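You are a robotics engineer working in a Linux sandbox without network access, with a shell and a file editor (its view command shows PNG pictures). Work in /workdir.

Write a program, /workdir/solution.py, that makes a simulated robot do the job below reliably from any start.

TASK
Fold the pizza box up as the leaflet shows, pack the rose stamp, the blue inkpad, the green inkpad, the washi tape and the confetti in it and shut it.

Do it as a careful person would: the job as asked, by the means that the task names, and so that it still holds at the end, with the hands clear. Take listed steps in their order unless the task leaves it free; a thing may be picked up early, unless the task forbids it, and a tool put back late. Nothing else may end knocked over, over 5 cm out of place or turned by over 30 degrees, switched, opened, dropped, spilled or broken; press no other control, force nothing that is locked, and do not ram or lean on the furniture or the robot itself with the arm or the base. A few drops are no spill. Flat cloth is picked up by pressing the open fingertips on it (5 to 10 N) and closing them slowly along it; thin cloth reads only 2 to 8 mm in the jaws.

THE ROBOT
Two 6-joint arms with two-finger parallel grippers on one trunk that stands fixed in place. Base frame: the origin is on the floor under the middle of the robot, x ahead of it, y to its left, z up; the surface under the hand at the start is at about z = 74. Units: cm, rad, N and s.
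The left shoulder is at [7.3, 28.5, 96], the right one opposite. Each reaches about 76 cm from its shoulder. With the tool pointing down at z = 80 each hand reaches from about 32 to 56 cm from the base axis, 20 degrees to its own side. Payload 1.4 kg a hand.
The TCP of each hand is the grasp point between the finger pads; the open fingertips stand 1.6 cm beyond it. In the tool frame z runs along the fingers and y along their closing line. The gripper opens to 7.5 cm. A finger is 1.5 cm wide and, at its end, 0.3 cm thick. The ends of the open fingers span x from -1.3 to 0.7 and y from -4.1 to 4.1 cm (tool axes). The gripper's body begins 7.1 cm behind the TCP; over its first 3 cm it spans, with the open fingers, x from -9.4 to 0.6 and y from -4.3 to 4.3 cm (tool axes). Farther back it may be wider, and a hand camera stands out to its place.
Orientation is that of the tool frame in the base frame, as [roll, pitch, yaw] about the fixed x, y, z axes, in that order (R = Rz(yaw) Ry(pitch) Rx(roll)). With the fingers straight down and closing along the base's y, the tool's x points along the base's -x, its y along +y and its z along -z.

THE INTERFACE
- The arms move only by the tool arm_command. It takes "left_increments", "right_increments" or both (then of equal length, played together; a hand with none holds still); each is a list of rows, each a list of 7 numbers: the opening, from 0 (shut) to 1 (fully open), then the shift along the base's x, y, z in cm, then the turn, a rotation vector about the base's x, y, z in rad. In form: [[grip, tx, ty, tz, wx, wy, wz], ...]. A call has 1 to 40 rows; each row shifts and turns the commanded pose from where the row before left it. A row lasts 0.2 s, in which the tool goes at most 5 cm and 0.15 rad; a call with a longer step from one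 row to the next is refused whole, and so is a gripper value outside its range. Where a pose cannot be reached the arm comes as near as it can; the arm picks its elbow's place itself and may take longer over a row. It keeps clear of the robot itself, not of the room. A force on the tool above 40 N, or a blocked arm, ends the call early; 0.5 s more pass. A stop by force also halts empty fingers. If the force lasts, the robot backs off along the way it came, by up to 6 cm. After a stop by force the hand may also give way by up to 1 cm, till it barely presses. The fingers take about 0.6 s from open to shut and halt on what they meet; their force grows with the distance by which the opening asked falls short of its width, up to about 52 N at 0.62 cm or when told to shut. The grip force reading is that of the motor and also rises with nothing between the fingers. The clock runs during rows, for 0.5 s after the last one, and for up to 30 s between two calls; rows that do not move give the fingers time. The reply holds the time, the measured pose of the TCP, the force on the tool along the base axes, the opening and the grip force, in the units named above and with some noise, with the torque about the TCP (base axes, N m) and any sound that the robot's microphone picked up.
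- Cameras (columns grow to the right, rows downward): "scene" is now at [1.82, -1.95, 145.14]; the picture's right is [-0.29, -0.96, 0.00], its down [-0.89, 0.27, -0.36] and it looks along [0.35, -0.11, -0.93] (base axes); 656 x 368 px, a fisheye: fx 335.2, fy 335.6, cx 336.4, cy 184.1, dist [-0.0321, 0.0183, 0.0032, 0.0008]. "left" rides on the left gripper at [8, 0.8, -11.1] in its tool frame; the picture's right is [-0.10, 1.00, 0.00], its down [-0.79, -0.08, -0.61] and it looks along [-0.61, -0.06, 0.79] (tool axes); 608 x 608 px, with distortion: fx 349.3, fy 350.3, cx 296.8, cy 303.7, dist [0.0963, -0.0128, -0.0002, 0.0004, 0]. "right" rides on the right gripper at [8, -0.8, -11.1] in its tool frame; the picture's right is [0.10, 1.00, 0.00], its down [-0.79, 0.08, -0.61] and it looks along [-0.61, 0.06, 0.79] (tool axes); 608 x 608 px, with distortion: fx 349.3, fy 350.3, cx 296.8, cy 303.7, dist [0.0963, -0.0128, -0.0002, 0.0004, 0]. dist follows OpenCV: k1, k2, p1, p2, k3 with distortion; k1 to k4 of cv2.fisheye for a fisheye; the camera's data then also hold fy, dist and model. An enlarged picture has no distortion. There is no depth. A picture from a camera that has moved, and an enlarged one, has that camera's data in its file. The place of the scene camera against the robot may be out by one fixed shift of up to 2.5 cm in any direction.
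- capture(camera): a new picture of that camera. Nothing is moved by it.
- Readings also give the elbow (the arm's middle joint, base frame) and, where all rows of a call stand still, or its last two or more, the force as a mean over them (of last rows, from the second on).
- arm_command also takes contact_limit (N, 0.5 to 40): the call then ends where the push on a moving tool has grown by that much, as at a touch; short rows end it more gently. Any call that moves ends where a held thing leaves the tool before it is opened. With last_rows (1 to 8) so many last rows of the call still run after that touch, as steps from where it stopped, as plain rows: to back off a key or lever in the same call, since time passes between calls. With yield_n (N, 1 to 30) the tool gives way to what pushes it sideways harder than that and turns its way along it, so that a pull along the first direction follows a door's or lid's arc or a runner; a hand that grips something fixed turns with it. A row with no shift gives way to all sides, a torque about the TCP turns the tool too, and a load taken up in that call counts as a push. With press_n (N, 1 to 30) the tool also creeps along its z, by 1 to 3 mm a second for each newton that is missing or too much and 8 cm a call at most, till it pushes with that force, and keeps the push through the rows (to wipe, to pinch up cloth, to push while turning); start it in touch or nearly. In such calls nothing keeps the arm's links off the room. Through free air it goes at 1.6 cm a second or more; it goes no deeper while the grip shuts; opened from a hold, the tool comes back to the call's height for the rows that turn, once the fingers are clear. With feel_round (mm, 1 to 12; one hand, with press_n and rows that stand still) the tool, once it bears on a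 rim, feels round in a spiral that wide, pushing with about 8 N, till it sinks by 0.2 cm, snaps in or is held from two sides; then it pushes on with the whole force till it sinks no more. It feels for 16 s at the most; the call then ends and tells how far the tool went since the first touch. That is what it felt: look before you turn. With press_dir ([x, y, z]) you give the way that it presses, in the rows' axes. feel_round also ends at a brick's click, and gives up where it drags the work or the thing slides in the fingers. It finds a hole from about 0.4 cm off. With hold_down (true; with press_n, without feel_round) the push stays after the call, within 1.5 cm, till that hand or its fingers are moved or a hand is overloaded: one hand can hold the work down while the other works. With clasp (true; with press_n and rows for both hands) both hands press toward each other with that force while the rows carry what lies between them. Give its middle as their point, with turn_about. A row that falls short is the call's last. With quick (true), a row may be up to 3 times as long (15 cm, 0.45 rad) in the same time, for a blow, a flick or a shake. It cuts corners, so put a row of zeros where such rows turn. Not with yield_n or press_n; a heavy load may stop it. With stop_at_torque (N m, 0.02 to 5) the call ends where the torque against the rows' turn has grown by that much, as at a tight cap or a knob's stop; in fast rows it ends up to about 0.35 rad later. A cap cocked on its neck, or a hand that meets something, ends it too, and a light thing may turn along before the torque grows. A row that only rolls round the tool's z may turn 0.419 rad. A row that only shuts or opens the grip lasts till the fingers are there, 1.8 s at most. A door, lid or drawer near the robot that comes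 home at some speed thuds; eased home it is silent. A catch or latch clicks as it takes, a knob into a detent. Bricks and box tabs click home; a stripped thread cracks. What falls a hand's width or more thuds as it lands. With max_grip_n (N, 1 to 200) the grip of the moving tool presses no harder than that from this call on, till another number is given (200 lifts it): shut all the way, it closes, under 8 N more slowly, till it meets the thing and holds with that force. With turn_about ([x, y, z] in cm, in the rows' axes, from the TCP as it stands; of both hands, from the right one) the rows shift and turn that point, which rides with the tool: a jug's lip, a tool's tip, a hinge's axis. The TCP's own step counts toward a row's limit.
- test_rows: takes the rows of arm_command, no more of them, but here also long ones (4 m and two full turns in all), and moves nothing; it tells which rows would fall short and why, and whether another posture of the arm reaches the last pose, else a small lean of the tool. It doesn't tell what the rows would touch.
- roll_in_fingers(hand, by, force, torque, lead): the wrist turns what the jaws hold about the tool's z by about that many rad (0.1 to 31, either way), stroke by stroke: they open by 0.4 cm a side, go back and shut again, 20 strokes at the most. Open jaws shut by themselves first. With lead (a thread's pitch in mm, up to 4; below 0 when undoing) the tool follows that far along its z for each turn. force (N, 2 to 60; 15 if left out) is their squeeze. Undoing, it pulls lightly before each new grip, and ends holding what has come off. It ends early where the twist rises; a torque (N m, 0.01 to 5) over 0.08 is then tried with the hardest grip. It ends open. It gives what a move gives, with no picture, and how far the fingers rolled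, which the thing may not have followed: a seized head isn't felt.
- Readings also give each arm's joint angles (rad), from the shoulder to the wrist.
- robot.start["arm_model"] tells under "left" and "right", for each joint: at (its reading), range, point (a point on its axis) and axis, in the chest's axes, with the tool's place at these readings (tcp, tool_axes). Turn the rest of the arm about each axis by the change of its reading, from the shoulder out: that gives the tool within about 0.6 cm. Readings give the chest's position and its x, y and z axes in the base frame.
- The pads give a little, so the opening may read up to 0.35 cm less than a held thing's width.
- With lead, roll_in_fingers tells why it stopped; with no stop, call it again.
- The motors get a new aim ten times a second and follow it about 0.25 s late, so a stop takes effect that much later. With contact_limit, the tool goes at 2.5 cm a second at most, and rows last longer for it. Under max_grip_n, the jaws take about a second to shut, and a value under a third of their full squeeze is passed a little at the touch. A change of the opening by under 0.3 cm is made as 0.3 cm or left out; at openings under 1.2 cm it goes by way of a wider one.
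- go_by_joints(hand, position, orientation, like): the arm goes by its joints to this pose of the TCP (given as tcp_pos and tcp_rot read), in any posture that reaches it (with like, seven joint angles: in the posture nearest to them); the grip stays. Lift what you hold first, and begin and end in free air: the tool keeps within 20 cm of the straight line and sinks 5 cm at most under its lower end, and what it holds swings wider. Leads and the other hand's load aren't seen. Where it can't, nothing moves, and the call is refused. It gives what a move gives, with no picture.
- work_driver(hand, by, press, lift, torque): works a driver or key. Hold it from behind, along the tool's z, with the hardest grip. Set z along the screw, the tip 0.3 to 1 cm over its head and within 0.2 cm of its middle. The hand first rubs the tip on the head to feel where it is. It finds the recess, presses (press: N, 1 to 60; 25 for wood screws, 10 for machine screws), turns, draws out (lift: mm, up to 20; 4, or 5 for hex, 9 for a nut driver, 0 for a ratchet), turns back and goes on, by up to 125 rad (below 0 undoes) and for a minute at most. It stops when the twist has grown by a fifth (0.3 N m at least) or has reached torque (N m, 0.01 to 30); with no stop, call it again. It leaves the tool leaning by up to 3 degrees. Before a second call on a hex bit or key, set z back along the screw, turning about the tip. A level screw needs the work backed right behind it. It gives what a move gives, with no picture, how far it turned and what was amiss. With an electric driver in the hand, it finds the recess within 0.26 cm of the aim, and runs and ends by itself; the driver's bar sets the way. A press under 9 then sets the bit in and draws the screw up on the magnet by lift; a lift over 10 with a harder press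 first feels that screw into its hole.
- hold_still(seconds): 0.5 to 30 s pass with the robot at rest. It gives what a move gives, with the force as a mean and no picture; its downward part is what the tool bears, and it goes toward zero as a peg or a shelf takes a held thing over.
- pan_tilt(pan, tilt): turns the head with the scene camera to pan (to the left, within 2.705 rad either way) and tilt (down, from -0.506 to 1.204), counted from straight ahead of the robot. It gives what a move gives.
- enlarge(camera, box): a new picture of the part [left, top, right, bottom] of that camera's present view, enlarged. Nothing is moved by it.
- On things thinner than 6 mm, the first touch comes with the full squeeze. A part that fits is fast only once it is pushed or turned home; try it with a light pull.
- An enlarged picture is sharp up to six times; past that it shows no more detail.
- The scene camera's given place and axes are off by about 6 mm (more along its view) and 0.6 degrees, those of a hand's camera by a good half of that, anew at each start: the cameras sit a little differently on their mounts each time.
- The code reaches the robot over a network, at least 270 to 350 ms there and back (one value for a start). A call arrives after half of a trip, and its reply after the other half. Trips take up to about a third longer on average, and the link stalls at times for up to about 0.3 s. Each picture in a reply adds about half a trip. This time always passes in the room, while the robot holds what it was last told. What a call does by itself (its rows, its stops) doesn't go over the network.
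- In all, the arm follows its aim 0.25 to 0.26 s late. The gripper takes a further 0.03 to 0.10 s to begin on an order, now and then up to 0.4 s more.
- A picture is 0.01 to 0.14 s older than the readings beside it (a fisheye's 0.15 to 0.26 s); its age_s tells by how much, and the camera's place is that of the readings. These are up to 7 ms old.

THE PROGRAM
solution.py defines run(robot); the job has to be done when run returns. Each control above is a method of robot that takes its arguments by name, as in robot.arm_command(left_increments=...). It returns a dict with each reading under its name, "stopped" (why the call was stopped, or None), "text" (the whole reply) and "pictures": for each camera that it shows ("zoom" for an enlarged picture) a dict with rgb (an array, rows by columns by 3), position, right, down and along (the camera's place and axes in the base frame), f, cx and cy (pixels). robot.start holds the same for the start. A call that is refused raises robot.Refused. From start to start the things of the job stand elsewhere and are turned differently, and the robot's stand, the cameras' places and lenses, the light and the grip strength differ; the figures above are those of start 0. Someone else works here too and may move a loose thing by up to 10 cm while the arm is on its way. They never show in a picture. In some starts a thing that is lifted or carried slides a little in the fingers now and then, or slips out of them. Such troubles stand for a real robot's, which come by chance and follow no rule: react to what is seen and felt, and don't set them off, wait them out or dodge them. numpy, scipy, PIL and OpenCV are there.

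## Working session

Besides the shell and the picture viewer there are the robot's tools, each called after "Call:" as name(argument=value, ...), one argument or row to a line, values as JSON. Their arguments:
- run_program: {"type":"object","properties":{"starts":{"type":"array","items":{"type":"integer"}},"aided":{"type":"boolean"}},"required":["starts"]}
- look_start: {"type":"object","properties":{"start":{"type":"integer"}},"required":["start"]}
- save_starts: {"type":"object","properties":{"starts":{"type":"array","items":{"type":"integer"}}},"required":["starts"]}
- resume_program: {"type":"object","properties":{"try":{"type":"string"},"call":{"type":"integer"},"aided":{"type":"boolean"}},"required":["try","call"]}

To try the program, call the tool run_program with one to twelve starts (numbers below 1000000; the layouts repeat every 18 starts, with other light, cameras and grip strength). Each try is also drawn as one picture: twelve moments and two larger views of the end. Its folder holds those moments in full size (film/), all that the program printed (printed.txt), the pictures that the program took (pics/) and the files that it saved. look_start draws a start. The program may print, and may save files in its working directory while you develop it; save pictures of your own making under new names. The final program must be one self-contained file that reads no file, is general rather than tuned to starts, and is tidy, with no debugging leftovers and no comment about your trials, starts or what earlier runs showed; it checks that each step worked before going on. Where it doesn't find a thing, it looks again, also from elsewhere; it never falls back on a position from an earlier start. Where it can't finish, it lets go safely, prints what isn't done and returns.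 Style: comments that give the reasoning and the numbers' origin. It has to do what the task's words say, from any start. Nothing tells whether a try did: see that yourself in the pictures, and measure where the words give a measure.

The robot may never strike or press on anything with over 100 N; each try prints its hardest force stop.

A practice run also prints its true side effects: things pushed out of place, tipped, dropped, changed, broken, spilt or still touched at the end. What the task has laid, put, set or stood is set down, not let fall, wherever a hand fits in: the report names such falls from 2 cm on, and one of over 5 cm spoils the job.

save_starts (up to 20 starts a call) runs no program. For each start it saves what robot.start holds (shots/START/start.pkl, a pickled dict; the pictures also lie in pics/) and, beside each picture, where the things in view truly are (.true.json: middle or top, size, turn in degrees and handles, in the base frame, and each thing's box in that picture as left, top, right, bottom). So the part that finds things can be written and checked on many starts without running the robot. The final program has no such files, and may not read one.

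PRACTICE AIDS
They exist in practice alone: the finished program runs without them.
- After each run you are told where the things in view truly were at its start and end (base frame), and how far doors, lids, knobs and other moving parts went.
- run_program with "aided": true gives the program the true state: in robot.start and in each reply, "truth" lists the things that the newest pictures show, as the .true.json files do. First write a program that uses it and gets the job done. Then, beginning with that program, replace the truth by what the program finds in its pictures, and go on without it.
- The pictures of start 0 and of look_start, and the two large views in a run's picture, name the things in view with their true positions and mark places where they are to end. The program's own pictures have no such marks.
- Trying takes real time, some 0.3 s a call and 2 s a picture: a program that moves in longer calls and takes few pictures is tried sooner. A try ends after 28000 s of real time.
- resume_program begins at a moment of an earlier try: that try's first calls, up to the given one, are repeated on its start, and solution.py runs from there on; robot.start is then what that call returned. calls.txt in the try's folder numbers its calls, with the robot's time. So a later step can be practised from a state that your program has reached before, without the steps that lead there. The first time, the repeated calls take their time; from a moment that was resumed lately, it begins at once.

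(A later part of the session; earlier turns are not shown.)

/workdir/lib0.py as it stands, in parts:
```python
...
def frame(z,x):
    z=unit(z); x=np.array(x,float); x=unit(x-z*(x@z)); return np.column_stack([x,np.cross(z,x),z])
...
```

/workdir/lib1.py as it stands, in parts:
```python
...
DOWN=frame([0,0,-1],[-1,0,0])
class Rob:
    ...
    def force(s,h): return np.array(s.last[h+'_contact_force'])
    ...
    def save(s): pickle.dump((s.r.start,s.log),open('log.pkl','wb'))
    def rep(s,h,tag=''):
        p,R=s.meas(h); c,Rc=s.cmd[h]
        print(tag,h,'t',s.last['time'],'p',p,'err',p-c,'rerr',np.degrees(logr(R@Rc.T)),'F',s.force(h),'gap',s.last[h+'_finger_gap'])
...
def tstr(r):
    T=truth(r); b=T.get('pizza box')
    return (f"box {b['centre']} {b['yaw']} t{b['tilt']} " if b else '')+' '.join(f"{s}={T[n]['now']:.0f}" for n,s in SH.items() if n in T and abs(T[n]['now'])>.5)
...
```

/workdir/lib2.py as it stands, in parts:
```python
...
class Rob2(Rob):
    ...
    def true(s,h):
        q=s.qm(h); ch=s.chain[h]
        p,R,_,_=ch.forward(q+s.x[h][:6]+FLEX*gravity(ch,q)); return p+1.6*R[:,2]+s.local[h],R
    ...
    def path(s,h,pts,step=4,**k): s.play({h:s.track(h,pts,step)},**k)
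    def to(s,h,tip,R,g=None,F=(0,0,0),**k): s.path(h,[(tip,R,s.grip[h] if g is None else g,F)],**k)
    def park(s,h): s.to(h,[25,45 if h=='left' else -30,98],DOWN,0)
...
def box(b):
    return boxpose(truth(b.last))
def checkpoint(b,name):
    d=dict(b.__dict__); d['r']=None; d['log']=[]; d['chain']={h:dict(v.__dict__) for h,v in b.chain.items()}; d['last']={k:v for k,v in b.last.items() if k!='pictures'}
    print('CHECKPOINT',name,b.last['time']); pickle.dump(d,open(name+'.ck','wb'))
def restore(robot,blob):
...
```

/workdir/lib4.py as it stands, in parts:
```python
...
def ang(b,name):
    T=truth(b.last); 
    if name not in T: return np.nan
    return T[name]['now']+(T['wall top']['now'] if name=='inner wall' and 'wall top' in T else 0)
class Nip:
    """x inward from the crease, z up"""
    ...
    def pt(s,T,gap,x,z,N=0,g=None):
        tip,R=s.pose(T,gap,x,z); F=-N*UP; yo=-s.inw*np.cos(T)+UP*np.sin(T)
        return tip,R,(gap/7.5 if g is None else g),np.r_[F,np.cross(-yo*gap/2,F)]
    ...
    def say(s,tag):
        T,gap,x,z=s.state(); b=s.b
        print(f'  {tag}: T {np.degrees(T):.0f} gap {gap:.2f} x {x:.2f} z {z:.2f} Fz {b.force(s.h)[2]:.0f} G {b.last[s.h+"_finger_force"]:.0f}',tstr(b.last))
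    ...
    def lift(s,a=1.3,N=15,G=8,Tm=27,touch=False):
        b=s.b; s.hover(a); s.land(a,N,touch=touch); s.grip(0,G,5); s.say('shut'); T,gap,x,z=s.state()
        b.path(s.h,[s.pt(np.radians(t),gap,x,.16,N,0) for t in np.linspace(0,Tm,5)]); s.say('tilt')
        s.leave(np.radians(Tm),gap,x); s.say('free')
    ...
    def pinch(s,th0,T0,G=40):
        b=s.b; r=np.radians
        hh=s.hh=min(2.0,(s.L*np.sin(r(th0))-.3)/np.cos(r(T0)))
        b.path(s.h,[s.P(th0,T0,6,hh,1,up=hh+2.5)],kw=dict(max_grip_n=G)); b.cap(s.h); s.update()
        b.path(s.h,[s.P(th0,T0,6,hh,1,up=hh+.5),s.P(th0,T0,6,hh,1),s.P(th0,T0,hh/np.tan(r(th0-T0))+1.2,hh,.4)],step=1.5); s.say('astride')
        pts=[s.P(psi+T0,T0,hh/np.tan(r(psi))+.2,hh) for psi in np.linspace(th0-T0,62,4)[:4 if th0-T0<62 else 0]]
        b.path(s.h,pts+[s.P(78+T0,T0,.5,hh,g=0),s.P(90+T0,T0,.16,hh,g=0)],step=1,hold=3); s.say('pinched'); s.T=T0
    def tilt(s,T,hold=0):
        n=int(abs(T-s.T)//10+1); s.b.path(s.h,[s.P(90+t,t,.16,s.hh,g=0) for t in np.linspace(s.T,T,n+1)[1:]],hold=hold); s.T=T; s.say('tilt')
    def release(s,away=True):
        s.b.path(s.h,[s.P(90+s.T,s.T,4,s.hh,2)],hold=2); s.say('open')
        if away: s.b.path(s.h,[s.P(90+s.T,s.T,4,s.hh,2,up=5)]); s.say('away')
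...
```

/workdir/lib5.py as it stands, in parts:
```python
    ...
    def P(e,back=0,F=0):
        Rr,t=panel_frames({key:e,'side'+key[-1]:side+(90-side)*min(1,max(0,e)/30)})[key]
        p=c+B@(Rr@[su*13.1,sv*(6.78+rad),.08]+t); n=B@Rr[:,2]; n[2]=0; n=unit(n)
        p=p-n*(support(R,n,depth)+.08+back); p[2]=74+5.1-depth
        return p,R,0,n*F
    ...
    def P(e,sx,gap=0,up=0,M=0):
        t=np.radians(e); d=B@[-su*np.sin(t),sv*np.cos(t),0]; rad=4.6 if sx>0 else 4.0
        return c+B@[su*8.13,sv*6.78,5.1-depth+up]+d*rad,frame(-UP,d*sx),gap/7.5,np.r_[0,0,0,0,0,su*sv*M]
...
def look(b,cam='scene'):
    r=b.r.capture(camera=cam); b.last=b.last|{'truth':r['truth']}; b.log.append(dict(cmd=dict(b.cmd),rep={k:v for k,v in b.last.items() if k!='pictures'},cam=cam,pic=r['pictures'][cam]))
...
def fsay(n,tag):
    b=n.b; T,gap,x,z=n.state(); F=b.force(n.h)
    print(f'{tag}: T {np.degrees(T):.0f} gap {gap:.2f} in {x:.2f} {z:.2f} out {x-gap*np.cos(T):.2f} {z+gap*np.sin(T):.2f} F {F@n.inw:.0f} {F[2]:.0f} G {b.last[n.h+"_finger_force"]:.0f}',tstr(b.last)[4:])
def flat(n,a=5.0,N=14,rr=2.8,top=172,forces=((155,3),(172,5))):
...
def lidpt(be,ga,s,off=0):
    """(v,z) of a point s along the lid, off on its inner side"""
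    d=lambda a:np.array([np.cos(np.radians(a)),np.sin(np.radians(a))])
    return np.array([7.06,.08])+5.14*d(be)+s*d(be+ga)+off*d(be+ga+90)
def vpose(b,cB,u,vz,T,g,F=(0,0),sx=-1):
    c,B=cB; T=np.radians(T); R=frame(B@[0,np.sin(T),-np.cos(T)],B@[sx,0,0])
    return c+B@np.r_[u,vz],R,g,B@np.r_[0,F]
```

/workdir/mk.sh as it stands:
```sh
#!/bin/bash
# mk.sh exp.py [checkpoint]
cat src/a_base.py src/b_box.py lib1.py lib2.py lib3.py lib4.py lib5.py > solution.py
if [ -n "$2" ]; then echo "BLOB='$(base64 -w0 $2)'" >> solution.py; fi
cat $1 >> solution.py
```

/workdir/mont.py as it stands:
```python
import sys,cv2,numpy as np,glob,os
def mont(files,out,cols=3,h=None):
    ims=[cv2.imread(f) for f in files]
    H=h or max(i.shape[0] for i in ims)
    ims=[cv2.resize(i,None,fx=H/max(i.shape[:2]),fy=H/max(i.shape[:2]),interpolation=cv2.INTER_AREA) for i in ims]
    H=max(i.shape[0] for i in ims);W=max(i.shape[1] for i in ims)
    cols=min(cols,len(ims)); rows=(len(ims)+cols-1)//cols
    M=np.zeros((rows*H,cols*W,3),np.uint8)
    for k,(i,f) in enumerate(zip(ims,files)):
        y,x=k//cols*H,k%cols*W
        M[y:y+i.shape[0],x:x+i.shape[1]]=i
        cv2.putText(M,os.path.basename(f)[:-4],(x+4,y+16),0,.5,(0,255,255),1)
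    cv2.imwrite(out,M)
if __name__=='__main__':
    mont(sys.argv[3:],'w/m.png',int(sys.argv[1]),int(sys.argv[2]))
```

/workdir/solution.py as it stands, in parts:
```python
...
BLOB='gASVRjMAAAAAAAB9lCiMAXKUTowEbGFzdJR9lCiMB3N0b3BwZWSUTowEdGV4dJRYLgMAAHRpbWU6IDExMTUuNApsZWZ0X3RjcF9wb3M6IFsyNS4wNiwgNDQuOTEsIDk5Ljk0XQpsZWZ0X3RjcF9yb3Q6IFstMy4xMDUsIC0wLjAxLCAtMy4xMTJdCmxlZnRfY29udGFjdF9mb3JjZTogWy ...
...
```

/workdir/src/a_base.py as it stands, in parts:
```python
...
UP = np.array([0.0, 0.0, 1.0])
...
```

```bash
cd /workdir; cat > e20.py <<'E'
def run(robot):
    b=restore(robot,BLOB); b.to('left',[30,32,88],DOWN,1); look(b); c,B=box(b)
    R=frame(B@[0,np.sin(.6),-np.cos(.6)],B@[0,-1,0]); tip=c+B@[8.13,-2,2.3]
    b.path('right',[(tip+UP*9,R,.6,(0,0,0)),(tip,R,.6,(0,0,0))],hold=1); b.to('right',tip,R,0,hold=4,kw=dict(max_grip_n=40)); b.rep('right','holder')
    b.to('right',tip+[4.5,0,0],R,0,hold=1,step=1.5); b.to('right',tip+[4.5,0,0],R,.6,hold=2); look(b,'right'); look(b,'left'); print(tstr(b.last))
    checkpoint(b,'moved')
    n=Nip(b,'left','left lid wing'); b.local['left']=np.r_[.8*n.inw[:2],-.1]
    n.lift(Tm=30,touch=True)
    n.pinch(ang(b,n.name),-20); n.tilt(35); n.release(False); b.path('left',[n.P(110,20,5,n.hh,2.5,up=1),n.P(90,0,5,n.hh,2.5,up=5)]); n.say('away')
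    b.local['left'][:2]*=.3
    if ang(b,n.name)<50: return
    flat(n,forces=((155,3),(163,6))); b.local['left'][:2]=0
    b.to('right',b.true('right')[0],R,0,hold=4); b.rep('right','holder'); look(b,'right')
    checkpoint(b,'held'); b.save()
E
./mk.sh e20.py runs/037_start16/wings.ck
```

```text
(no output)
```

Call:
resume_program(
  try="037_start16",
  call=482,
  aided=true,
)

```text
start 16: the program ran to its end; ended at 1184 s after 37 calls; force stops 0; side effects: kit box right side is still touched; picture: runs/039_start16/film.png
truly, at the start (base frame, cm): pizza box middle [42.8, 14.5, 74.1], turned 0.0 degrees; rose stamp middle [49.5, -10.6, 75.4], turned -85.0 degrees; blue inkpad middle [56.7, -10.4, 75.3], turned -94.0 degrees; green inkpad middle [56.7, -17.6, 75.3], turned -86.0 degrees; washi tape middle [49.5, -17.7, 75.3], turned -90.0 degrees; confetti middle [42.3, -14.0, 75.4], turned -90.0 degrees; pizza box left front ear middle [32.2, 4.8, 74.1], turned to -0.0 degrees (shut 90.0, open 0.0); pizza box left side middle [32.1, 14.5, 74.1], turned to -0.0 degrees (shut 90.0, open 0.0); pizza box front wall middle [42.8, 4.8, 74.1], turned to -0.0 degrees (shut 90.0, open 0.0); pizza box wall top middle [42.8, 2.0, 74.1], turned to -0.0 degrees (shut 90.0, open 0.0); pizza box inner wall middle [42.8, -0.8, 74.1], turned to -0.0 degrees (shut 90.0, open 0.0); pizza box left back ear middle [32.2, 24.1, 74.1], turned to 0.0 degrees (shut 90.0, open 0.0); pizza box back wall middle [42.8, 24.1, 74.1], turned to -0.0 degrees (shut 90.0, open 0.0); pizza box right front ear middle [53.5, 4.8, 74.1], turned to -0.0 degrees (shut 90.0, open 0.0); pizza box right side middle [53.6, 14.5, 74.1], turned to -0.0 degrees (shut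 90.0, open 0.0); pizza box left lid wing middle [33.2, 33.7, 74.1], turned to 0.0 degrees (shut 90.0, open 0.0)
truly, at the end (base frame, cm): pizza box middle [41.7, 9.6, 74.1], turned 3.0 degrees; rose stamp middle [49.5, -10.6, 75.4], turned -85.0 degrees; pizza box inside top [41.7, 9.7, 74.3], turned 3.0 degrees; blue inkpad middle [56.7, -10.4, 75.3], turned -94.0 degrees; green inkpad middle [56.7, -17.6, 75.3], turned -86.0 degrees; washi tape middle [49.5, -17.7, 75.3], turned -90.0 degrees; confetti middle [42.3, -14.0, 75.4], turned -90.0 degrees; pizza box right side middle [49.8, 10.0, 76.7], turned to 91.0 degrees (shut 90.0, open 0.0); pizza box left lid wing middle [32.9, 28.3, 76.1], turned to 84.3 degrees (shut 90.0, open 0.0); pizza box inner wall middle [42.0, 3.1, 76.8], turned to 97.1 degrees (shut 90.0, open 0.0); pizza box wall top middle [42.1, 2.8, 79.3], turned to 82.0 degrees (shut 90.0, open 0.0); pizza box right back ear middle [46.6, 16.7, 76.7], turned to 87.3 degrees (shut 90.0, open 0.0); pizza box front wall middle [42.1, 2.5, 76.7], turned to 89.5 degrees (shut 90.0, open 0.0); pizza box lid flap middle [40.5, 34.7, 76.3], turned to 96.9 degrees (shut 90.0, open 0.0); pizza box lid middle [40.8, 28.4, 74.1], turned to -0.0 degrees (shut 90.0, open 0.0); pizza box back wall middle [41.2, 19.2, 74.1], turned to -0.2 degrees (shut 90.0, open 0.0)
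truly, parts that move: pizza box left front ear turns from 90 (shut) to 0 (open) degrees: -0 at the start, -0 to -0 on the way, -0 at the end; pizza box left side turns from 90 (shut) to 0 (open) degrees: -0 at the start, -0 to 88.8 on the way, 88.8 at the end; pizza box front wall turns from 90 (shut) to 0 (open) degrees: -0 at the start, -0 to 89.5 on the way, 89.5 at the end; pizza box wall top turns from 90 (shut) to 0 (open) degrees: -0 at the start, -0 to 82 on the way, 82 at the end; pizza box inner wall turns from 90 (shut) to 0 (open) degrees: -0 at the start, -0 to 97.4 on the way, 97.1 at the end; pizza box left back ear turns from 90 (shut) to 0 (open) degrees: 0 at the start, 0 to 87.9 on the way, 87.8 at the end; pizza box back wall turns from 90 (shut) to 0 (open) degrees: -0 at the start, -0.2 to -0 on the way, -0.2 at the end; pizza box right front ear turns from 90 (shut) to 0 (open) degrees: -0 at the start, -0 to 89.6 on the way, 89.6 at the end
holder right t 1126.1 p [45.69  7.69 77.88] err [ 0.08 -0.22  0.3 ] rerr [-0.06 -0.07 -0.23] F [ 1.1 -0.2  0.5] gap 0.15
box [41.6, 10.4, 74.1] 3.0 t0 LS=89 RS=91 LBE=88 RBE=87 FW=90 WT=82 IW=97 LW=16
CHECKPOINT moved 1129.8
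left lid wing [(np.float64(0.2824826519472695), 1), (np.float64(0.30269153476792854), -1)]
  local [ 0.8   0.04 -0.21]
  shut: T -2 gap 4.11 x -0.22 z 0.11 Fz 16 G 7 box [41.1, 10.4, 74.1] 3.0 t0 RS=91 LBE=88 RBE=87 FW=90 WT=82 IW=97 FL=97 LW=17
  tilt: T 28 gap 3.90 x 0.33 z 0.48 Fz 20 G 10 box [41.1, 10.4, 74.1] 3.0 t0 RS=91 LBE=88 RBE=87 FW=90 WT=82 IW=97 FL=97 LW=48
  free: T 15 gap 7.50 x -0.24 z 6.91 Fz 0 G 0 box [40.8, 10.5, 74.1] 3.0 t0 RS=91 RBE=87 FW=90 WT=82 IW=97 FL=97 LW=24
  astride: T -20 gap 2.91 x -1.29 z 1.23 Fz -3 G 0 box [40.8, 10.5, 74.1] 3.0 t0 RS=91 LBE=88 RBE=87 FW=90 WT=82 IW=97 FL=97 LW=24
  pinched: T -21 gap 0.15 x -0.42 z 3.09 Fz 0 G 51 box [41.1, 10.5, 74.2] 3.0 t0 RS=91 LBE=88 RBE=87 FW=90 WT=82 IW=97 FL=97 LW=67
  tilt: T 35 gap 0.15 x 1.58 z 3.31 Fz 6 G 51 box [39.5, 10.5, 74.1] 3.0 t0 RS=91 RBE=87 FW=90 WT=82 IW=97 FL=97 LW=124
  open: T 35 gap 3.96 x 3.14 z 2.03 Fz 2 G 0 box [40.2, 10.1, 74.1] -2.0 t0 RS=91 RBE=87 FW=90 WT=82 IW=97 FL=97 LW=66
  away: T -0 gap 4.98 x 2.41 z 7.78 Fz -0 G 0 box [40.3, 10.1, 74.1] -2.0 t0 RS=91 RBE=87 FW=90 WT=82 IW=97 FL=97 LW=61
  land: T 9 gap 7.41 x 4.39 z 0.11 Fz 16 G 0 box [40.3, 10.1, 74.1] -2.0 t0 RS=91 RBE=87 FW=90 WT=82 IW=97 FL=97 LW=61
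  up: T 31 gap 3.42 x 4.64 z 0.38 Fz 17 G 0 box [40.1, 10.0, 74.1] -2.0 t0 RS=91 RBE=87 FW=90 WT=82 IW=97 FL=97 LW=126
  3: T 24 gap 2.70 x 4.47 z 0.37 Fz 11 G 0 box [40.1, 10.0, 74.1] -2.0 t0 RS=91 RBE=87 FW=90 WT=82 IW=97 FL=97 LW=146
  6: T 18 gap 2.34 x 4.34 z 0.29 Fz 16 G 0 box [40.1, 10.0, 74.1] -2.0 t0 RS=91 RBE=87 FW=90 WT=82 IW=97 FL=97 LW=158
  back: T 10 gap 7.38 x 4.14 z 0.15 Fz 16 G 0 box [40.1, 10.0, 74.1] -2.0 t0 RS=91 RBE=87 FW=90 WT=82 IW=97 FL=97 LW=84
  free: T 8 gap 7.41 x 4.72 z 6.89 Fz -1 G 0 box [40.1, 10.1, 74.1] -2.0 t0 RS=91 LBE=88 RBE=87 FW=90 WT=82 IW=97 FL=97 LW=84
holder right t 1183.3 p [50.1   7.83 77.98] err [0.04 0.02 0.3 ] rerr [ 0.01 -0.06 -0.22] F [6.4 4.  0.3] gap 0.18
CHECKPOINT held 1183.3
```

```bash
cd /workdir; tail -1 runs/039_start16/calls.txt; cat > e21.py <<'E'
def run(robot):
    b=restore(robot,BLOB); look(b,'left'); cB=box(b); h='left'
    def say(t):
        look(b); tip=(b.true(h)[0]-cB[0])@cB[1]; print(t,tip,b.force(h),'gap',b.last['left_finger_gap'],tstr(b.last))
    V=lambda vz,T,g,F=(0,0),u=-3:vpose(b,cB,u,vz,T,g,F)
    f0=lidpt(0,0,13.2-.3,2.6)
    b.path(h,[V(f0+[0,7],7,.6),V(f0,7,.6)],hold=1,kw=dict(max_grip_n=30)); b.path(h,[V(f0,7,0)],hold=4); say('pinch')
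    for la in (15,30,45,60):
        b.path(h,[V(lidpt(la,0,12.9,2.6),min(la+7,58),0)],step=2); say(f'la {la}')
    b.path(h,[V(lidpt(la,0,12.9,2.6),la+7,0) for la in (45,30)],step=2); b.path(h,[V(lidpt(30,0,12.9,2.6),37,.6)],hold=3); b.path(h,[V(lidpt(30,0,12.9,8),20,.6)]); say('free')
    la=ang(b,'back wall'); ga=ang(b,'lid')
    P=lambda be,ga,s,off,T,F=(0,0):V(lidpt(be,ga,s,off),T,0,F)
    b.path(h,[V(lidpt(la,ga,13.2)+[4,7],-30,0),V(lidpt(la,ga,13.2)+[1.5,-1.5],-40,0)]); say('behind')
    checkpoint(b,'behind')
    for be,ga,T in [(40,2,-45),(60,2,-40),(80,2,-30),(90,15,-20),(90,35,-10),(90,50,0)]:
        b.path(h,[P(be,ga,11.8,-.5,T)],step=2); say(f'{be} {ga}')
    checkpoint(b,'half')
    t,R=b.true('right'); b.to('right',t,R,.5,hold=2); b.to('right',t-R[:,2]*8,R); b.park('right')
    for be,ga,T in [(90,60,0),(90,70,0),(90,80,0),(90,89,0)]:
        b.path(h,[P(be,ga,11.8,-.2,T,(0,-2))],step=1); say(f'{be} {ga}')
    b.path(h,[P(90,90,11.8,0,0,(0,-10))],hold=2); say('press')
    b.path(h,[P(90,90,11.8,-6,0)],step=1); say('free'); b.park(h); say('end')
    b.last=robot.hold_still(seconds=20); say('wait')
    checkpoint(b,'shut'); b.save()
E
./mk.sh e21.py runs/039_start16/held.ck
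```

```text
519 1183.7 s capture
```

Call:
resume_program(
  try="039_start16",
  call=519,
  aided=true,
)

```text
start 16: the program ran to its end; ended at 1271 s after 49 calls; force stops 0; side effects: kit tray was pushed out of place; picture: runs/040_start16/film.png
truly, at the start (base frame, cm): pizza box middle [42.8, 14.5, 74.1], turned 0.0 degrees; rose stamp middle [49.5, -10.6, 75.4], turned -85.0 degrees; blue inkpad middle [56.7, -10.4, 75.3], turned -94.0 degrees; green inkpad middle [56.7, -17.6, 75.3], turned -86.0 degrees; washi tape middle [49.5, -17.7, 75.3], turned -90.0 degrees; confetti middle [42.3, -14.0, 75.4], turned -90.0 degrees; pizza box left front ear middle [32.2, 4.8, 74.1], turned to -0.0 degrees (shut 90.0, open 0.0); pizza box left side middle [32.1, 14.5, 74.1], turned to -0.0 degrees (shut 90.0, open 0.0); pizza box front wall middle [42.8, 4.8, 74.1], turned to -0.0 degrees (shut 90.0, open 0.0); pizza box wall top middle [42.8, 2.0, 74.1], turned to -0.0 degrees (shut 90.0, open 0.0); pizza box inner wall middle [42.8, -0.8, 74.1], turned to -0.0 degrees (shut 90.0, open 0.0); pizza box left back ear middle [32.2, 24.1, 74.1], turned to 0.0 degrees (shut 90.0, open 0.0); pizza box back wall middle [42.8, 24.1, 74.1], turned to -0.0 degrees (shut 90.0, open 0.0); pizza box right front ear middle [53.5, 4.8, 74.1], turned to -0.0 degrees (shut 90.0, open 0.0); pizza box right side middle [53.6, 14.5, 74.1], turned to -0.0 degrees (shut 90.0, open 0.0); pizza box left lid wing middle [33.2, 33.7, 74.1], turned to 0.0 degrees (shut 90.0, open 0.0)
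truly, at the end (base frame, cm): pizza box middle [45.3, -7.4, 74.1], turned 13.0 degrees; rose stamp middle [50.7, -18.4, 75.4], turned -70.0 degrees; pizza box inside top [45.3, -7.3, 74.2], turned 13.0 degrees; blue inkpad middle [57.6, -16.3, 75.3], turned -79.0 degrees; green inkpad middle [59.4, -23.2, 75.3], turned -72.0 degrees; washi tape middle [52.4, -25.1, 75.3], turned -76.0 degrees; confetti middle [44.5, -23.1, 75.4], turned -76.0 degrees; pizza box left front ear middle [41.7, -15.2, 76.7], turned to 89.6 degrees (shut 90.0, open 0.0); pizza box left side middle [37.3, -9.2, 76.7], turned to 88.9 degrees (shut 90.0, open 0.0); pizza box wall top middle [46.8, -14.1, 79.3], turned to 82.4 degrees (shut 90.0, open 0.0); pizza box lid flap middle [41.4, 9.8, 89.9], turned to 73.8 degrees (shut 90.0, open 0.0); pizza box front wall middle [46.8, -14.3, 76.7], turned to 89.5 degrees (shut 90.0, open 0.0); pizza box inner wall middle [46.7, -13.7, 76.8], turned to 96.8 degrees (shut 90.0, open 0.0); gift goods tray middle [51.6, -21.8, 74.6], turned -75.0 degrees; pizza box left lid wing middle [34.6, 4.0, 84.4], turned to 84.2 degrees (shut 90.0, open 0.0); pizza box left back ear middle [38.6, -2.0, 76.7], turned to 89.2 degrees (shut 90.0, open 0.0)
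truly, parts that move: pizza box left front ear turns from 90 (shut) to 0 (open) degrees: -0 at the start, -0 to 89.6 on the way, 89.6 at the end; pizza box left side turns from 90 (shut) to 0 (open) degrees: -0 at the start, -0 to 88.9 on the way, 88.9 at the end; pizza box front wall turns from 90 (shut) to 0 (open) degrees: -0 at the start, -0 to 89.5 on the way, 89.5 at the end; pizza box wall top turns from 90 (shut) to 0 (open) degrees: -0 at the start, -0 to 82.4 on the way, 82.4 at the end; pizza box inner wall turns from 90 (shut) to 0 (open) degrees: -0 at the start, -0 to 97.4 on the way, 96.8 at the end; pizza box left back ear turns from 90 (shut) to 0 (open) degrees: 0 at the start, 0 to 90.6 on the way, 89.2 at the end; pizza box back wall turns from 90 (shut) to 0 (open) degrees: -0 at the start, -0.2 to 90.5 on the way, 86.5 at the end; pizza box right front ear turns from 90 (shut) to 0 (open) degrees: -0 at the start, -0 to 89.6 on the way, 89.6 at the end
.   -0.04  0.    0.  ]
free [-2.07 17.6  14.74] [-1.2 -0.2 -2.8] gap 4.53 box [42.4, 9.0, 74.1] 3.0 t0 RS=91 LBE=88 RBE=88 FW=90 WT=82 IW=97 BW=7 LID=-2 FL=97 LW=84
behind [-1.92 25.88  0.37] [-0.8  3.   5.6] gap 0.0 box [42.3, 9.0, 74.1] 3.0 t0 RS=92 RBE=88 FW=90 WT=82 IW=97 BW=7 LID=-2 FL=97 LW=84 RW=91
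CHECKPOINT behind 1209.3
40 2 [-1.85 19.44  9.65] [ 0.6  1.3 -1.4] gap 0.0 box [42.4, 8.9, 74.1] 3.0 t0 RS=91 RBE=88 FW=90 WT=82 IW=97 BW=32 LID=9 FL=97 LW=84 RW=91
60 2 [-2.   14.85 13.45] [-0.2 -0.1 -1.8] gap 0.0 box [42.3, 9.0, 74.2] 3.0 t0 RS=91 RBE=89 FW=90 WT=82 IW=97 BW=50 LID=12 FL=97 LW=84 RW=91
80 2 [-2.21  9.3  15.44] [ 4.6  1.4 -1.2] gap 0.0 box [42.3, 9.0, 74.1] 3.0 t0 RS=91 RBE=89 FW=90 WT=82 IW=97 BW=73 LID=10 FL=97 LW=84 RW=91
90 15 [-1.96  5.29 15.91] [-4.8  6.7  1.7] gap 0.0 box [42.5, 8.6, 74.1] 4.0 t0 RS=91 RBE=90 FW=90 WT=82 IW=97 BW=86 LID=10 FL=97 LW=84 RW=91
90 35 [-2.08  4.43 15.93] [-4.4 14.3  8.4] gap 0.0 box [42.6, 7.9, 74.1] 6.0 t0 RS=91 RBE=90 FW=90 WT=82 IW=97 LID=10 FL=97 LW=84 RW=90
NOTE ['left hand out of reach, approached as far as the arm can: row 2 (row 2: the arm would meet the other arm; short by 1.1 cm and 0.052 rad)']
90 50 [-2.18  4.49 15.98] [-1.5 13.2 13.6] gap 0.0 box [42.6, 7.7, 74.1] 6.0 t0 RS=91 RBE=89 FW=90 WT=82 IW=97 LID=14 FL=97 LW=84 RW=90
CHECKPOINT half 1222.7
90 60 [-2.53 -9.25  8.76] [-2.3  3.1  3.2] gap 0.0 box [44.6, -4.9, 74.1] 14.0 t0 LS=89 RS=91 LBE=90 RBE=90 WT=82 BW=90 LID=20 FL=74 LW=84 RW=91
90 70 [-2.48 -9.92  6.74] [0.  0.6 2. ] gap 0.0 box [44.9, -6.2, 74.1] 15.0 t0 LS=89 RS=91 LBE=90 RBE=90 WT=82 BW=90 LID=23 FL=74 LW=84 RW=91
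90 80 [ -2.55 -10.4    5.5 ] [-1.8  4.6  5.5] gap 0.0 box [45.1, -7.0, 74.1] 15.0 t0 LS=89 RS=91 LBE=90 RBE=90 WT=82 BW=90 LID=23 FL=74 LW=84 RW=91
90 89 [ -2.46 -10.68   5.41] [ 3.2  2.4 11.3] gap 0.0 box [45.2, -7.3, 74.1] 15.0 t0 LS=89 RS=91 LBE=90 RBE=90 WT=82 BW=90 LID=23 FL=74 LW=84 RW=91
press [ -2.38 -10.66   5.26] [-6.5  7.1 19.4] gap 0.0 box [45.2, -7.4, 74.1] 15.0 t0 LS=89 RS=91 LBE=91 RBE=91 WT=82 BW=90 LID=23 FL=74 LW=84 RW=91
free [ -2.79 -10.91   7.87] [ 5.9 -3.2 -0.4] gap 0.0 box [45.1, -7.7, 75.1] 15.0 t8 LS=89 RS=91 LBE=90 RBE=90 WT=82 BW=86 LID=16 FL=74 LW=84 RW=91
end [-14.38  29.96  20.68] [3.7 1.1 0.1] gap 0.0 box [45.3, -7.4, 74.1] 13.0 t0 LS=89 LBE=89 FW=90 WT=82 IW=97 LID=9 FL=74 LW=84
wait [-14.48  29.95  20.69] [ 1.5 -0.2 -0.2] gap 0.0 box [45.3, -7.4, 74.1] 13.0 t0 LS=89 LBE=89 FW=90 WT=82 IW=97 LID=9 FL=74 LW=84
CHECKPOINT shut 1270.5
```

```bash
cd /workdir; head -12 runs/040_start16/printed.txt | cut -c1-170; python3 mont.py 3 530 $(ls runs/040_start16/pics/*scene.png | sed -n '4,12p')
```

```text
pinch [-3.24 24.99  2.55] [-1.7  1.3  0.5] gap 0.18 box [41.7, 9.5, 74.1] 3.0 t0 RS=91 RBE=87 FW=90 WT=82 IW=97 FL=97 LW=84 RW=91
la 15 [-3.3  23.97  6.84] [ 0.1  0.  -3.7] gap 0.18 box [41.7, 9.5, 74.2] 3.0 t1 RS=91 RBE=87 FW=90 WT=82 IW=97 BW=9 LID=6 FL=96 LW=84 RW=91
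la 30 [-3.24 21.46 11.18] [-4.9  2.7 -0.7] gap 0.18 box [41.7, 9.5, 74.2] 3.0 t0 RS=91 RBE=87 FW=90 WT=82 IW=97 BW=20 LID=12 FL=94 LW=84 RW=91
clipped left [ 0.    0.    0.   -0.04  0.    0.  ]
la 45 [-2.9  18.24 14.39] [-6.6  5.7  0.6] gap 0.18 box [41.8, 9.3, 74.2] 3.0 t1 RS=91 RBE=88 FW=90 WT=82 IW=97 BW=33 LID=14 FL=94 LW=84 RW=91
unreachable left [37.98 23.25 91.38] 12.48 [0.53 0.98 0.92 1.54 2.36 0.9 ]
clipped left [ 0.    0.    0.   -0.04  0.    0.  ]
NOTE ['left hand out of reach, approached as far as the arm can: row 2 (row 2: the arm would meet the other arm; short by 2.0 cm and 0.07 rad)']
la 60 [-1.79 17.18 14.31] [-2.   1.5  0.9] gap 0.18 box [42.5, 8.9, 74.1] 2.0 t0 RS=91 RBE=88 FW=90 WT=82 IW=97 BW=35 LID=14 FL=94 LW=84 RW=91
clipped left [ 0.    0.    0.   -0.04  0.    0.  ]
free [-2.07 17.6  14.74] [-1.2 -0.2 -2.8] gap 4.53 box [42.4, 9.0, 74.1] 3.0 t0 RS=91 LBE=88 RBE=88 FW=90 WT=82 IW=97 BW=7 LID=-2 FL=97 LW=84
behind [-1.92 25.88  0.37] [-0.8  3.   5.6] gap 0.0 box [42.3, 9.0, 74.1] 3.0 t0 RS=92 RBE=88 FW=90 WT=82 IW=97 BW=7 LID=-2 FL=97 LW=84 RW=91
```

View /workdir/w/m.png

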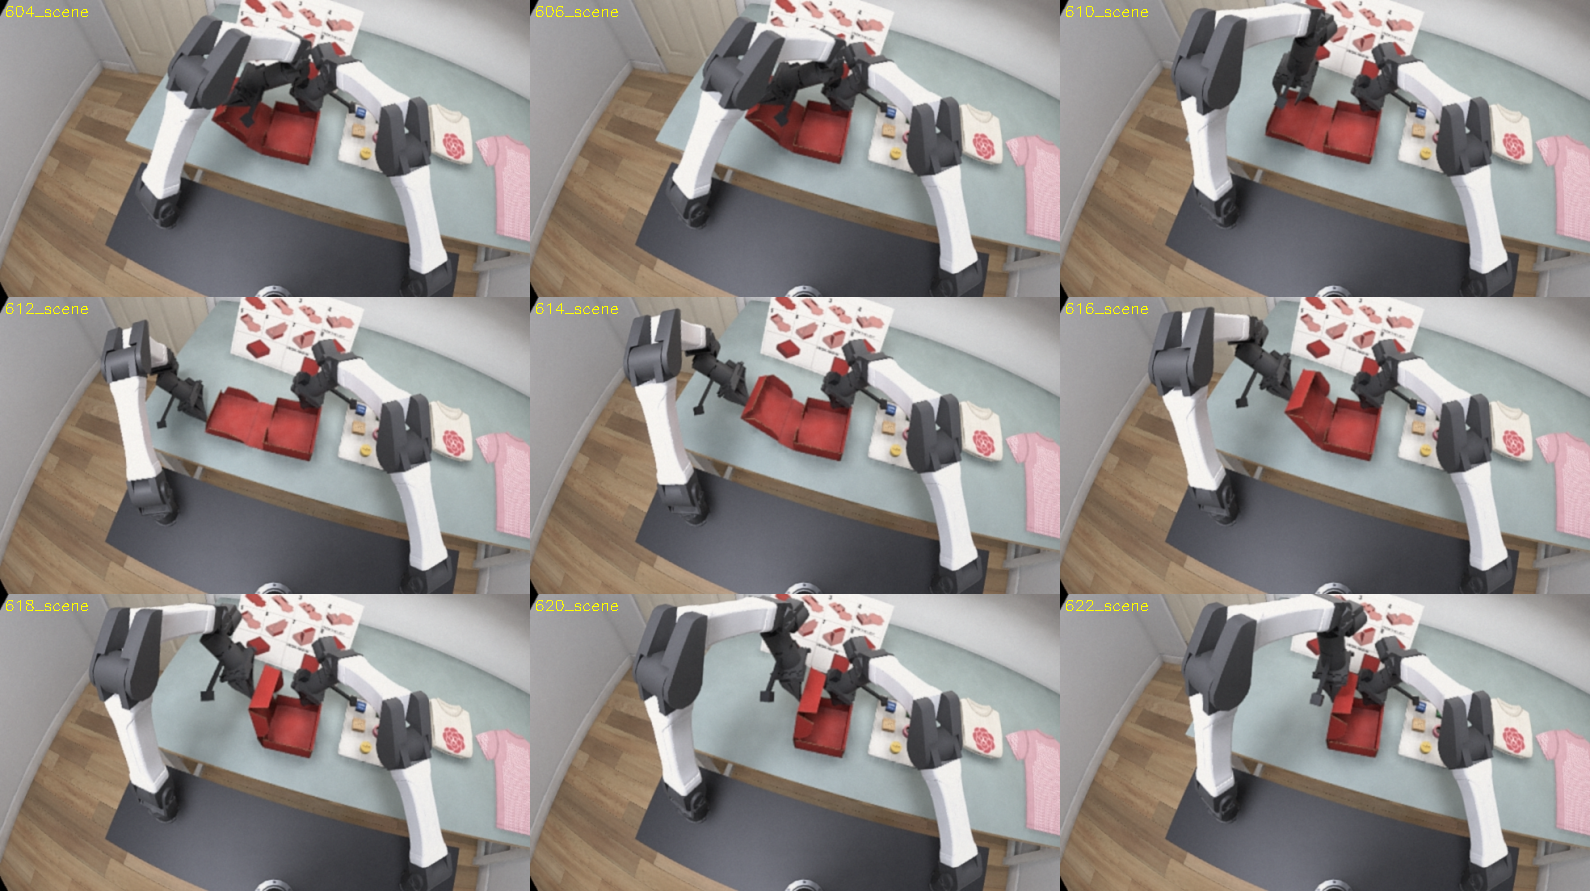

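```bash
cd /workdir; ls runs/040_start16/film/; python3 - <<'E'
import cv2
im=cv2.imread('runs/040_start16/film.png'); cv2.imwrite('w/m.png',im[600:])
E
```

```text
00_1115s.png
01_1192s.png
02_1196s.png
03_1200s.png
04_1210s.png
05_1215s.png
06_1221s.png
07_1234s.png
08_1238s.png
09_1242s.png
10_1249s.png
11_1271s.png
```

View /workdir/w/m.png

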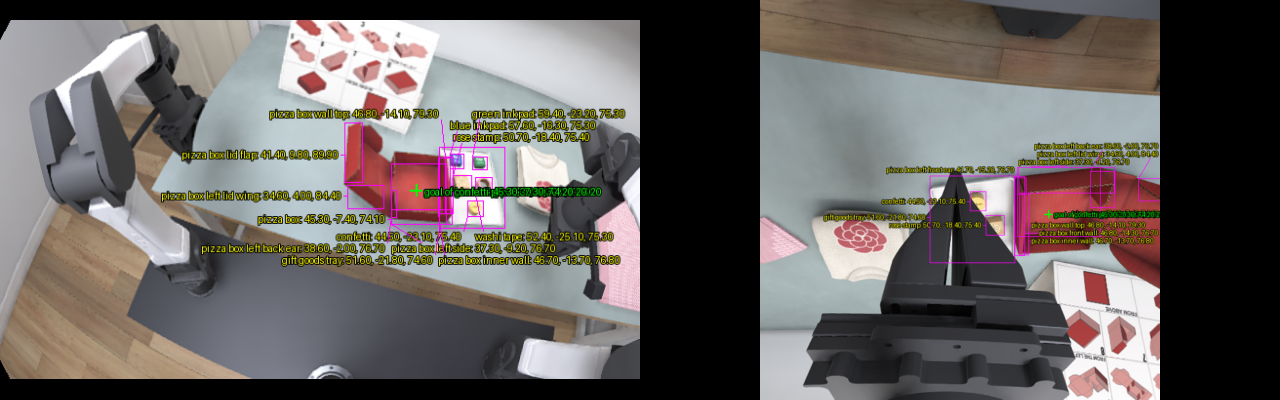

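```bash
cd /workdir; grep -n "120[5-9]\.\|121[01]\." runs/040_start16/calls.txt; cat > e22.py <<'E'
def run(robot):
    b=restore(robot,BLOB); look(b,'left'); cB=box(b); h='left'
    def say(t):
        look(b); tip=(b.true(h)[0]-cB[0])@cB[1]; print(t,tip,b.force(h),tstr(b.last))
    V=lambda vz,T,g,F=(0,0),u=-1:vpose(b,cB,u,vz,T,g,F)
    P=lambda be,ga,s,off,T,F=(0,0):V(lidpt(be,ga,s,off),T,0,F)
    t,R=b.true('right'); b.to('right',t,R,.5,hold=2); b.to('right',t-R[:,2]*10,R); look(b); cB=box(b)
    n=Nip(b,'right','front wall',side=1); r=np.radians; b.local['right']=np.zeros(3)
    b.path('right',[n.pt(r(-40),2.2,0,10)]); look(b,'right')
    b.path('right',[n.pt(r(-40),2.2,1.1,6.5)],step=2); b.path('right',[n.pt(r(-40),2.2,1.1,4.8,4)],step=.4,hold=1); fsay(n,'V'); look(b,'right'); cB=box(b)
    for be,ga,T in [(20,2,-45),(40,2,-45),(60,2,-40),(80,2,-30),(90,15,-25),(90,35,-15),(90,50,-10)]:
        b.path(h,[P(be,ga,11.8,-.5,T)],step=2); say(f'{be} {ga}')
    checkpoint(b,'half')
    b.path('right',[n.pt(r(-40),2.2,1.1,6),n.pt(r(-40),2.2,-4,8)]); b.park('right'); say('alone')
    for be,ga,T in [(90,60,0),(90,70,0),(90,80,0),(90,89,0)]:
        b.path(h,[P(be,ga,11.8,-.2,T,(0,-1))],step=1); say(f'{be} {ga}')
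    b.path(h,[P(90,90,11.8,0,0,(0,-10))],hold=2); say('press')
    b.path(h,[P(90,90,11.8,-8,0)],step=1); say('free'); b.park(h); say('end')
    b.last=robot.hold_still(seconds=20); say('wait')
    checkpoint(b,'shut'); b.save()
E
./mk.sh e22.py runs/040_start16/behind.ck
```

```text
534:534 1205.6 s arm_command
535:535 1206.0 s capture
536:536 1209.3 s arm_command
537:537 1209.8 s capture
```

Call:
resume_program(
  try="040_start16",
  call=537,
  aided=true,
)

```text
start 16: the program ran to its end; ended at 1283 s after 42 calls; force stops 0; side effects: none; picture: runs/041_start16/film.png
truly, at the start (base frame, cm): pizza box middle [42.8, 14.5, 74.1], turned 0.0 degrees; rose stamp middle [49.5, -10.6, 75.4], turned -85.0 degrees; blue inkpad middle [56.7, -10.4, 75.3], turned -94.0 degrees; green inkpad middle [56.7, -17.6, 75.3], turned -86.0 degrees; washi tape middle [49.5, -17.7, 75.3], turned -90.0 degrees; confetti middle [42.3, -14.0, 75.4], turned -90.0 degrees; pizza box left front ear middle [32.2, 4.8, 74.1], turned to -0.0 degrees (shut 90.0, open 0.0); pizza box left side middle [32.1, 14.5, 74.1], turned to -0.0 degrees (shut 90.0, open 0.0); pizza box front wall middle [42.8, 4.8, 74.1], turned to -0.0 degrees (shut 90.0, open 0.0); pizza box wall top middle [42.8, 2.0, 74.1], turned to -0.0 degrees (shut 90.0, open 0.0); pizza box inner wall middle [42.8, -0.8, 74.1], turned to -0.0 degrees (shut 90.0, open 0.0); pizza box left back ear middle [32.2, 24.1, 74.1], turned to 0.0 degrees (shut 90.0, open 0.0); pizza box back wall middle [42.8, 24.1, 74.1], turned to -0.0 degrees (shut 90.0, open 0.0); pizza box right front ear middle [53.5, 4.8, 74.1], turned to -0.0 degrees (shut 90.0, open 0.0); pizza box right side middle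 [53.6, 14.5, 74.1], turned to -0.0 degrees (shut 90.0, open 0.0); pizza box left lid wing middle [33.2, 33.7, 74.1], turned to 0.0 degrees (shut 90.0, open 0.0)
truly, at the end (base frame, cm): pizza box middle [43.4, 5.3, 74.1], turned 4.0 degrees; rose stamp middle [49.5, -10.6, 75.4], turned -85.0 degrees; pizza box inside top [43.4, 5.4, 74.2], turned 4.0 degrees; blue inkpad middle [56.7, -10.4, 75.3], turned -94.0 degrees; green inkpad middle [56.7, -17.6, 75.3], turned -86.0 degrees; washi tape middle [49.5, -17.7, 75.3], turned -90.0 degrees; confetti middle [42.3, -14.0, 75.4], turned -90.0 degrees; pizza box left lid wing middle [34.9, 13.2, 85.0], turned to 84.5 degrees (shut 90.0, open 0.0); pizza box lid flap middle [42.8, 13.6, 91.0], turned to 97.1 degrees (shut 90.0, open 0.0); pizza box lid middle [42.7, 15.7, 84.7], turned to 40.5 degrees (shut 90.0, open 0.0); gift goods tray middle [49.5, -14.0, 74.6], turned -90.0 degrees; pizza box wall top middle [43.8, -1.5, 79.3], turned to 95.2 degrees (shut 90.0, open 0.0); pizza box front wall middle [43.9, -1.8, 76.7], turned to 89.5 degrees (shut 90.0, open 0.0); pizza box left back ear middle [37.6, 11.7, 76.7], turned to 88.9 degrees (shut 90.0, open 0.0); pizza box right lid wing middle [50.5, 14.2, 85.0], turned to 90.8 degrees (shut 90.0, open 0.0); pizza box inner wall middle [43.8, -1.2, 76.7], turned to 84.0 degrees (shut 90.0, open 0.0)
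truly, parts that move: pizza box left front ear turns from 90 (shut) to 0 (open) degrees: -0 at the start, -0 to 90.8 on the way, 89.6 at the end; pizza box left side turns from 90 (shut) to 0 (open) degrees: -0 at the start, -0 to 89.7 on the way, 89.7 at the end; pizza box front wall turns from 90 (shut) to 0 (open) degrees: -0 at the start, -0 to 90.5 on the way, 89.5 at the end; pizza box wall top turns from 90 (shut) to 0 (open) degrees: -0 at the start, -0 to 95.2 on the way, 95.2 at the end; pizza box inner wall turns from 90 (shut) to 0 (open) degrees: -0 at the start, -0 to 97.1 on the way, 84 at the end; pizza box left back ear turns from 90 (shut) to 0 (open) degrees: 0 at the start, 0 to 88.9 on the way, 88.9 at the end; pizza box back wall turns from 90 (shut) to 0 (open) degrees: -0 at the start, -0.2 to 35 on the way, 7.4 at the end; pizza box right front ear turns from 90 (shut) to 0 (open) degrees: -0 at the start, -0 to 90 on the way, 89.6 at the end
front wall [(np.float64(46.55023900796614), 1)]
NOTE ['heard: click, click']
V: T -39 gap 2.19 in 0.59 5.20 out -1.12 3.82 F -1 7 G 2 [42.3, 9.1, 74.1] 3.0 t0 LS=89 LFE=90 RFE=90 FW=90 WT=84 IW=96 LID=-2 FL=97 LW=84
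20 2 [-0.2  22.56  4.41] [ 3.8  4.8 -2.3] box [42.6, 8.9, 74.1] 1.0 t0 LFE=91 RFE=90 FW=90 WT=84 IW=95 LID=3 FL=97 LW=84 RW=91
40 2 [-0.19 19.47  9.59] [ 2.5  2.3 -2. ] box [42.7, 8.9, 74.2] 1.0 t0 LFE=91 RFE=90 FW=90 WT=84 IW=95 LID=9 FL=97 LW=84 RW=91
60 2 [-0.2  14.78 13.63] [ 3.   2.3 -0.8] box [42.8, 8.9, 74.2] 0.0 t0 LFE=91 RFE=90 FW=90 WT=84 IW=95 LID=12 FL=97 LW=84 RW=91
80 2 [-0.34  9.37 15.49] [ 5.7  2.2 -0.9] box [42.8, 8.9, 74.2] 0.0 t0 LFE=91 RFE=90 FW=90 WT=84 IW=95 LID=10 FL=97 LW=84 RW=91
90 15 [-0.33  3.88 15.82] [-6.2  2.4 -1.3] box [42.8, 8.9, 74.2] 0.0 t1 LFE=91 RFE=90 FW=90 WT=84 IW=95 LID=15 FL=97 LW=84 RW=91
90 35 [-0.28  0.27 14.37] [ 1.3  1.2 -1.2] box [42.8, 8.9, 74.2] 0.0 t1 LFE=91 RFE=90 FW=90 WT=84 IW=95 LID=36 FL=97 LW=84 RW=91
90 50 [-0.29 -2.04 12.35] [-2.7  2.1  0.2] box [42.8, 8.9, 74.2] 0.0 t1 LFE=91 RFE=90 FW=90 WT=84 IW=95 LID=52 FL=97 LW=87 RW=91
CHECKPOINT half 1237.9
alone [-0.3  -2.09 12.38] [-1.6  0.8 -0.4] box [42.7, 8.7, 74.1] 0.0 t0 LS=89 LFE=90 FW=90 WT=84 IW=95 LID=52 FL=97 LW=87 RW=91
90 60 [-0.05 -3.94 10.46] [-7.6  5.4 -0.2] box [43.0, 8.1, 74.1] 1.0 t0 LFE=90 RFE=90 FW=90 WT=84 IW=95 LID=64 FL=97 LW=87 RW=91
90 70 [-0.1  -4.72  9.28] [-0.4  1.9  4. ] box [43.0, 7.8, 74.1] 1.0 t0 LFE=90 RFE=90 FW=90 WT=84 IW=95 LID=70 FL=97 LW=87 RW=91
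90 80 [-0.1  -4.77  9.16] [-2.1  3.4 11.1] box [43.0, 7.8, 74.1] 1.0 t0 LFE=90 RFE=90 FW=90 WT=84 IW=95 LID=70 FL=97 LW=87 RW=91
90 89 [-0.12 -4.8   9.09] [-2.   5.1 16.9] box [43.0, 7.8, 74.1] 1.0 t0 LFE=90 RFE=90 FW=89 WT=86 IW=93 LID=71 FL=97 LW=87 RW=91
press [-0.08 -4.76  8.9 ] [-1.1  4.4 24.4] box [43.0, 7.8, 74.1] 1.0 t0 LFE=90 RFE=90 FW=90 WT=94 IW=87 LID=71 FL=97 LW=88 RW=91
free [ 0.05 -5.62 12.06] [ 2.8 -2.5  0.6] box [43.1, 5.2, 74.1] 4.0 t0 LS=90 LFE=90 RFE=90 FW=90 WT=95 IW=84 LID=60 FL=97 LW=88 RW=91
end [-14.27  35.83  22.91] [4.9 2.5 1.2] box [43.4, 5.3, 74.1] 4.0 t0 LFE=90 LBE=89 FW=90 WT=95 LID=40 FL=97 LW=84 RW=91
wait [-14.29  35.83  22.88] [0.3 1.  0. ] box [43.4, 5.3, 74.1] 4.0 t0 LFE=90 LBE=89 FW=90 WT=95 LID=40 FL=97 LW=84 RW=91
CHECKPOINT shut 1282.6
```

```bash
cd /workdir; grep -n "123[5-9]\." runs/041_start16/calls.txt; cat > e23.py <<'E'
def run(robot):
    b=restore(robot,BLOB); look(b,'left'); cB=box(b); h='left'
    def say(t):
        look(b); tip=(b.true(h)[0]-cB[0])@cB[1]; print(t,tip,b.force(h),tstr(b.last))
    V=lambda vz,T,g,F=(0,0),u=-1:vpose(b,cB,u,vz,T,g,F)
    P=lambda be,ga,s,off,T,F=(0,0):V(lidpt(be,ga,s,off),T,0,F)
    n=Nip(b,'right','front wall',side=1); r=np.radians
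    b.path('right',[n.pt(r(-40),2.2,1.1,6),n.pt(r(-40),2.2,-4,8)]); b.to('right',*vpose(b,cB,14,[-8,8],50,0)[:2]); look(b,'right'); say('alone')
    for be,ga,T in [(80,68,-5),(76,78,0),(76,85,0),(78,91,0),(88,90,0)]:
        b.path(h,[P(be,ga,11.8,-.2,T,(0,-1))],step=1); look(b,'right'); say(f'{be} {ga}')
    b.path(h,[P(90,90,11.8,0,0,(0,-10))],hold=2); say('press')
    for z in (.5,1.5,3,6,10):
        b.path(h,[P(90,90,11.8,-z,0)],step=1);  look(b,'right');say('free')
    b.last=robot.hold_still(seconds=20); say('wait')
    checkpoint(b,'shut'); b.save()
E
./mk.sh e23.py runs/041_start16/half.ck
```

```text
557:557 1236.1 s arm_command
558:558 1236.5 s capture
559:559 1237.9 s arm_command
560:560 1238.2 s capture
561:561 1239.9 s arm_command
```

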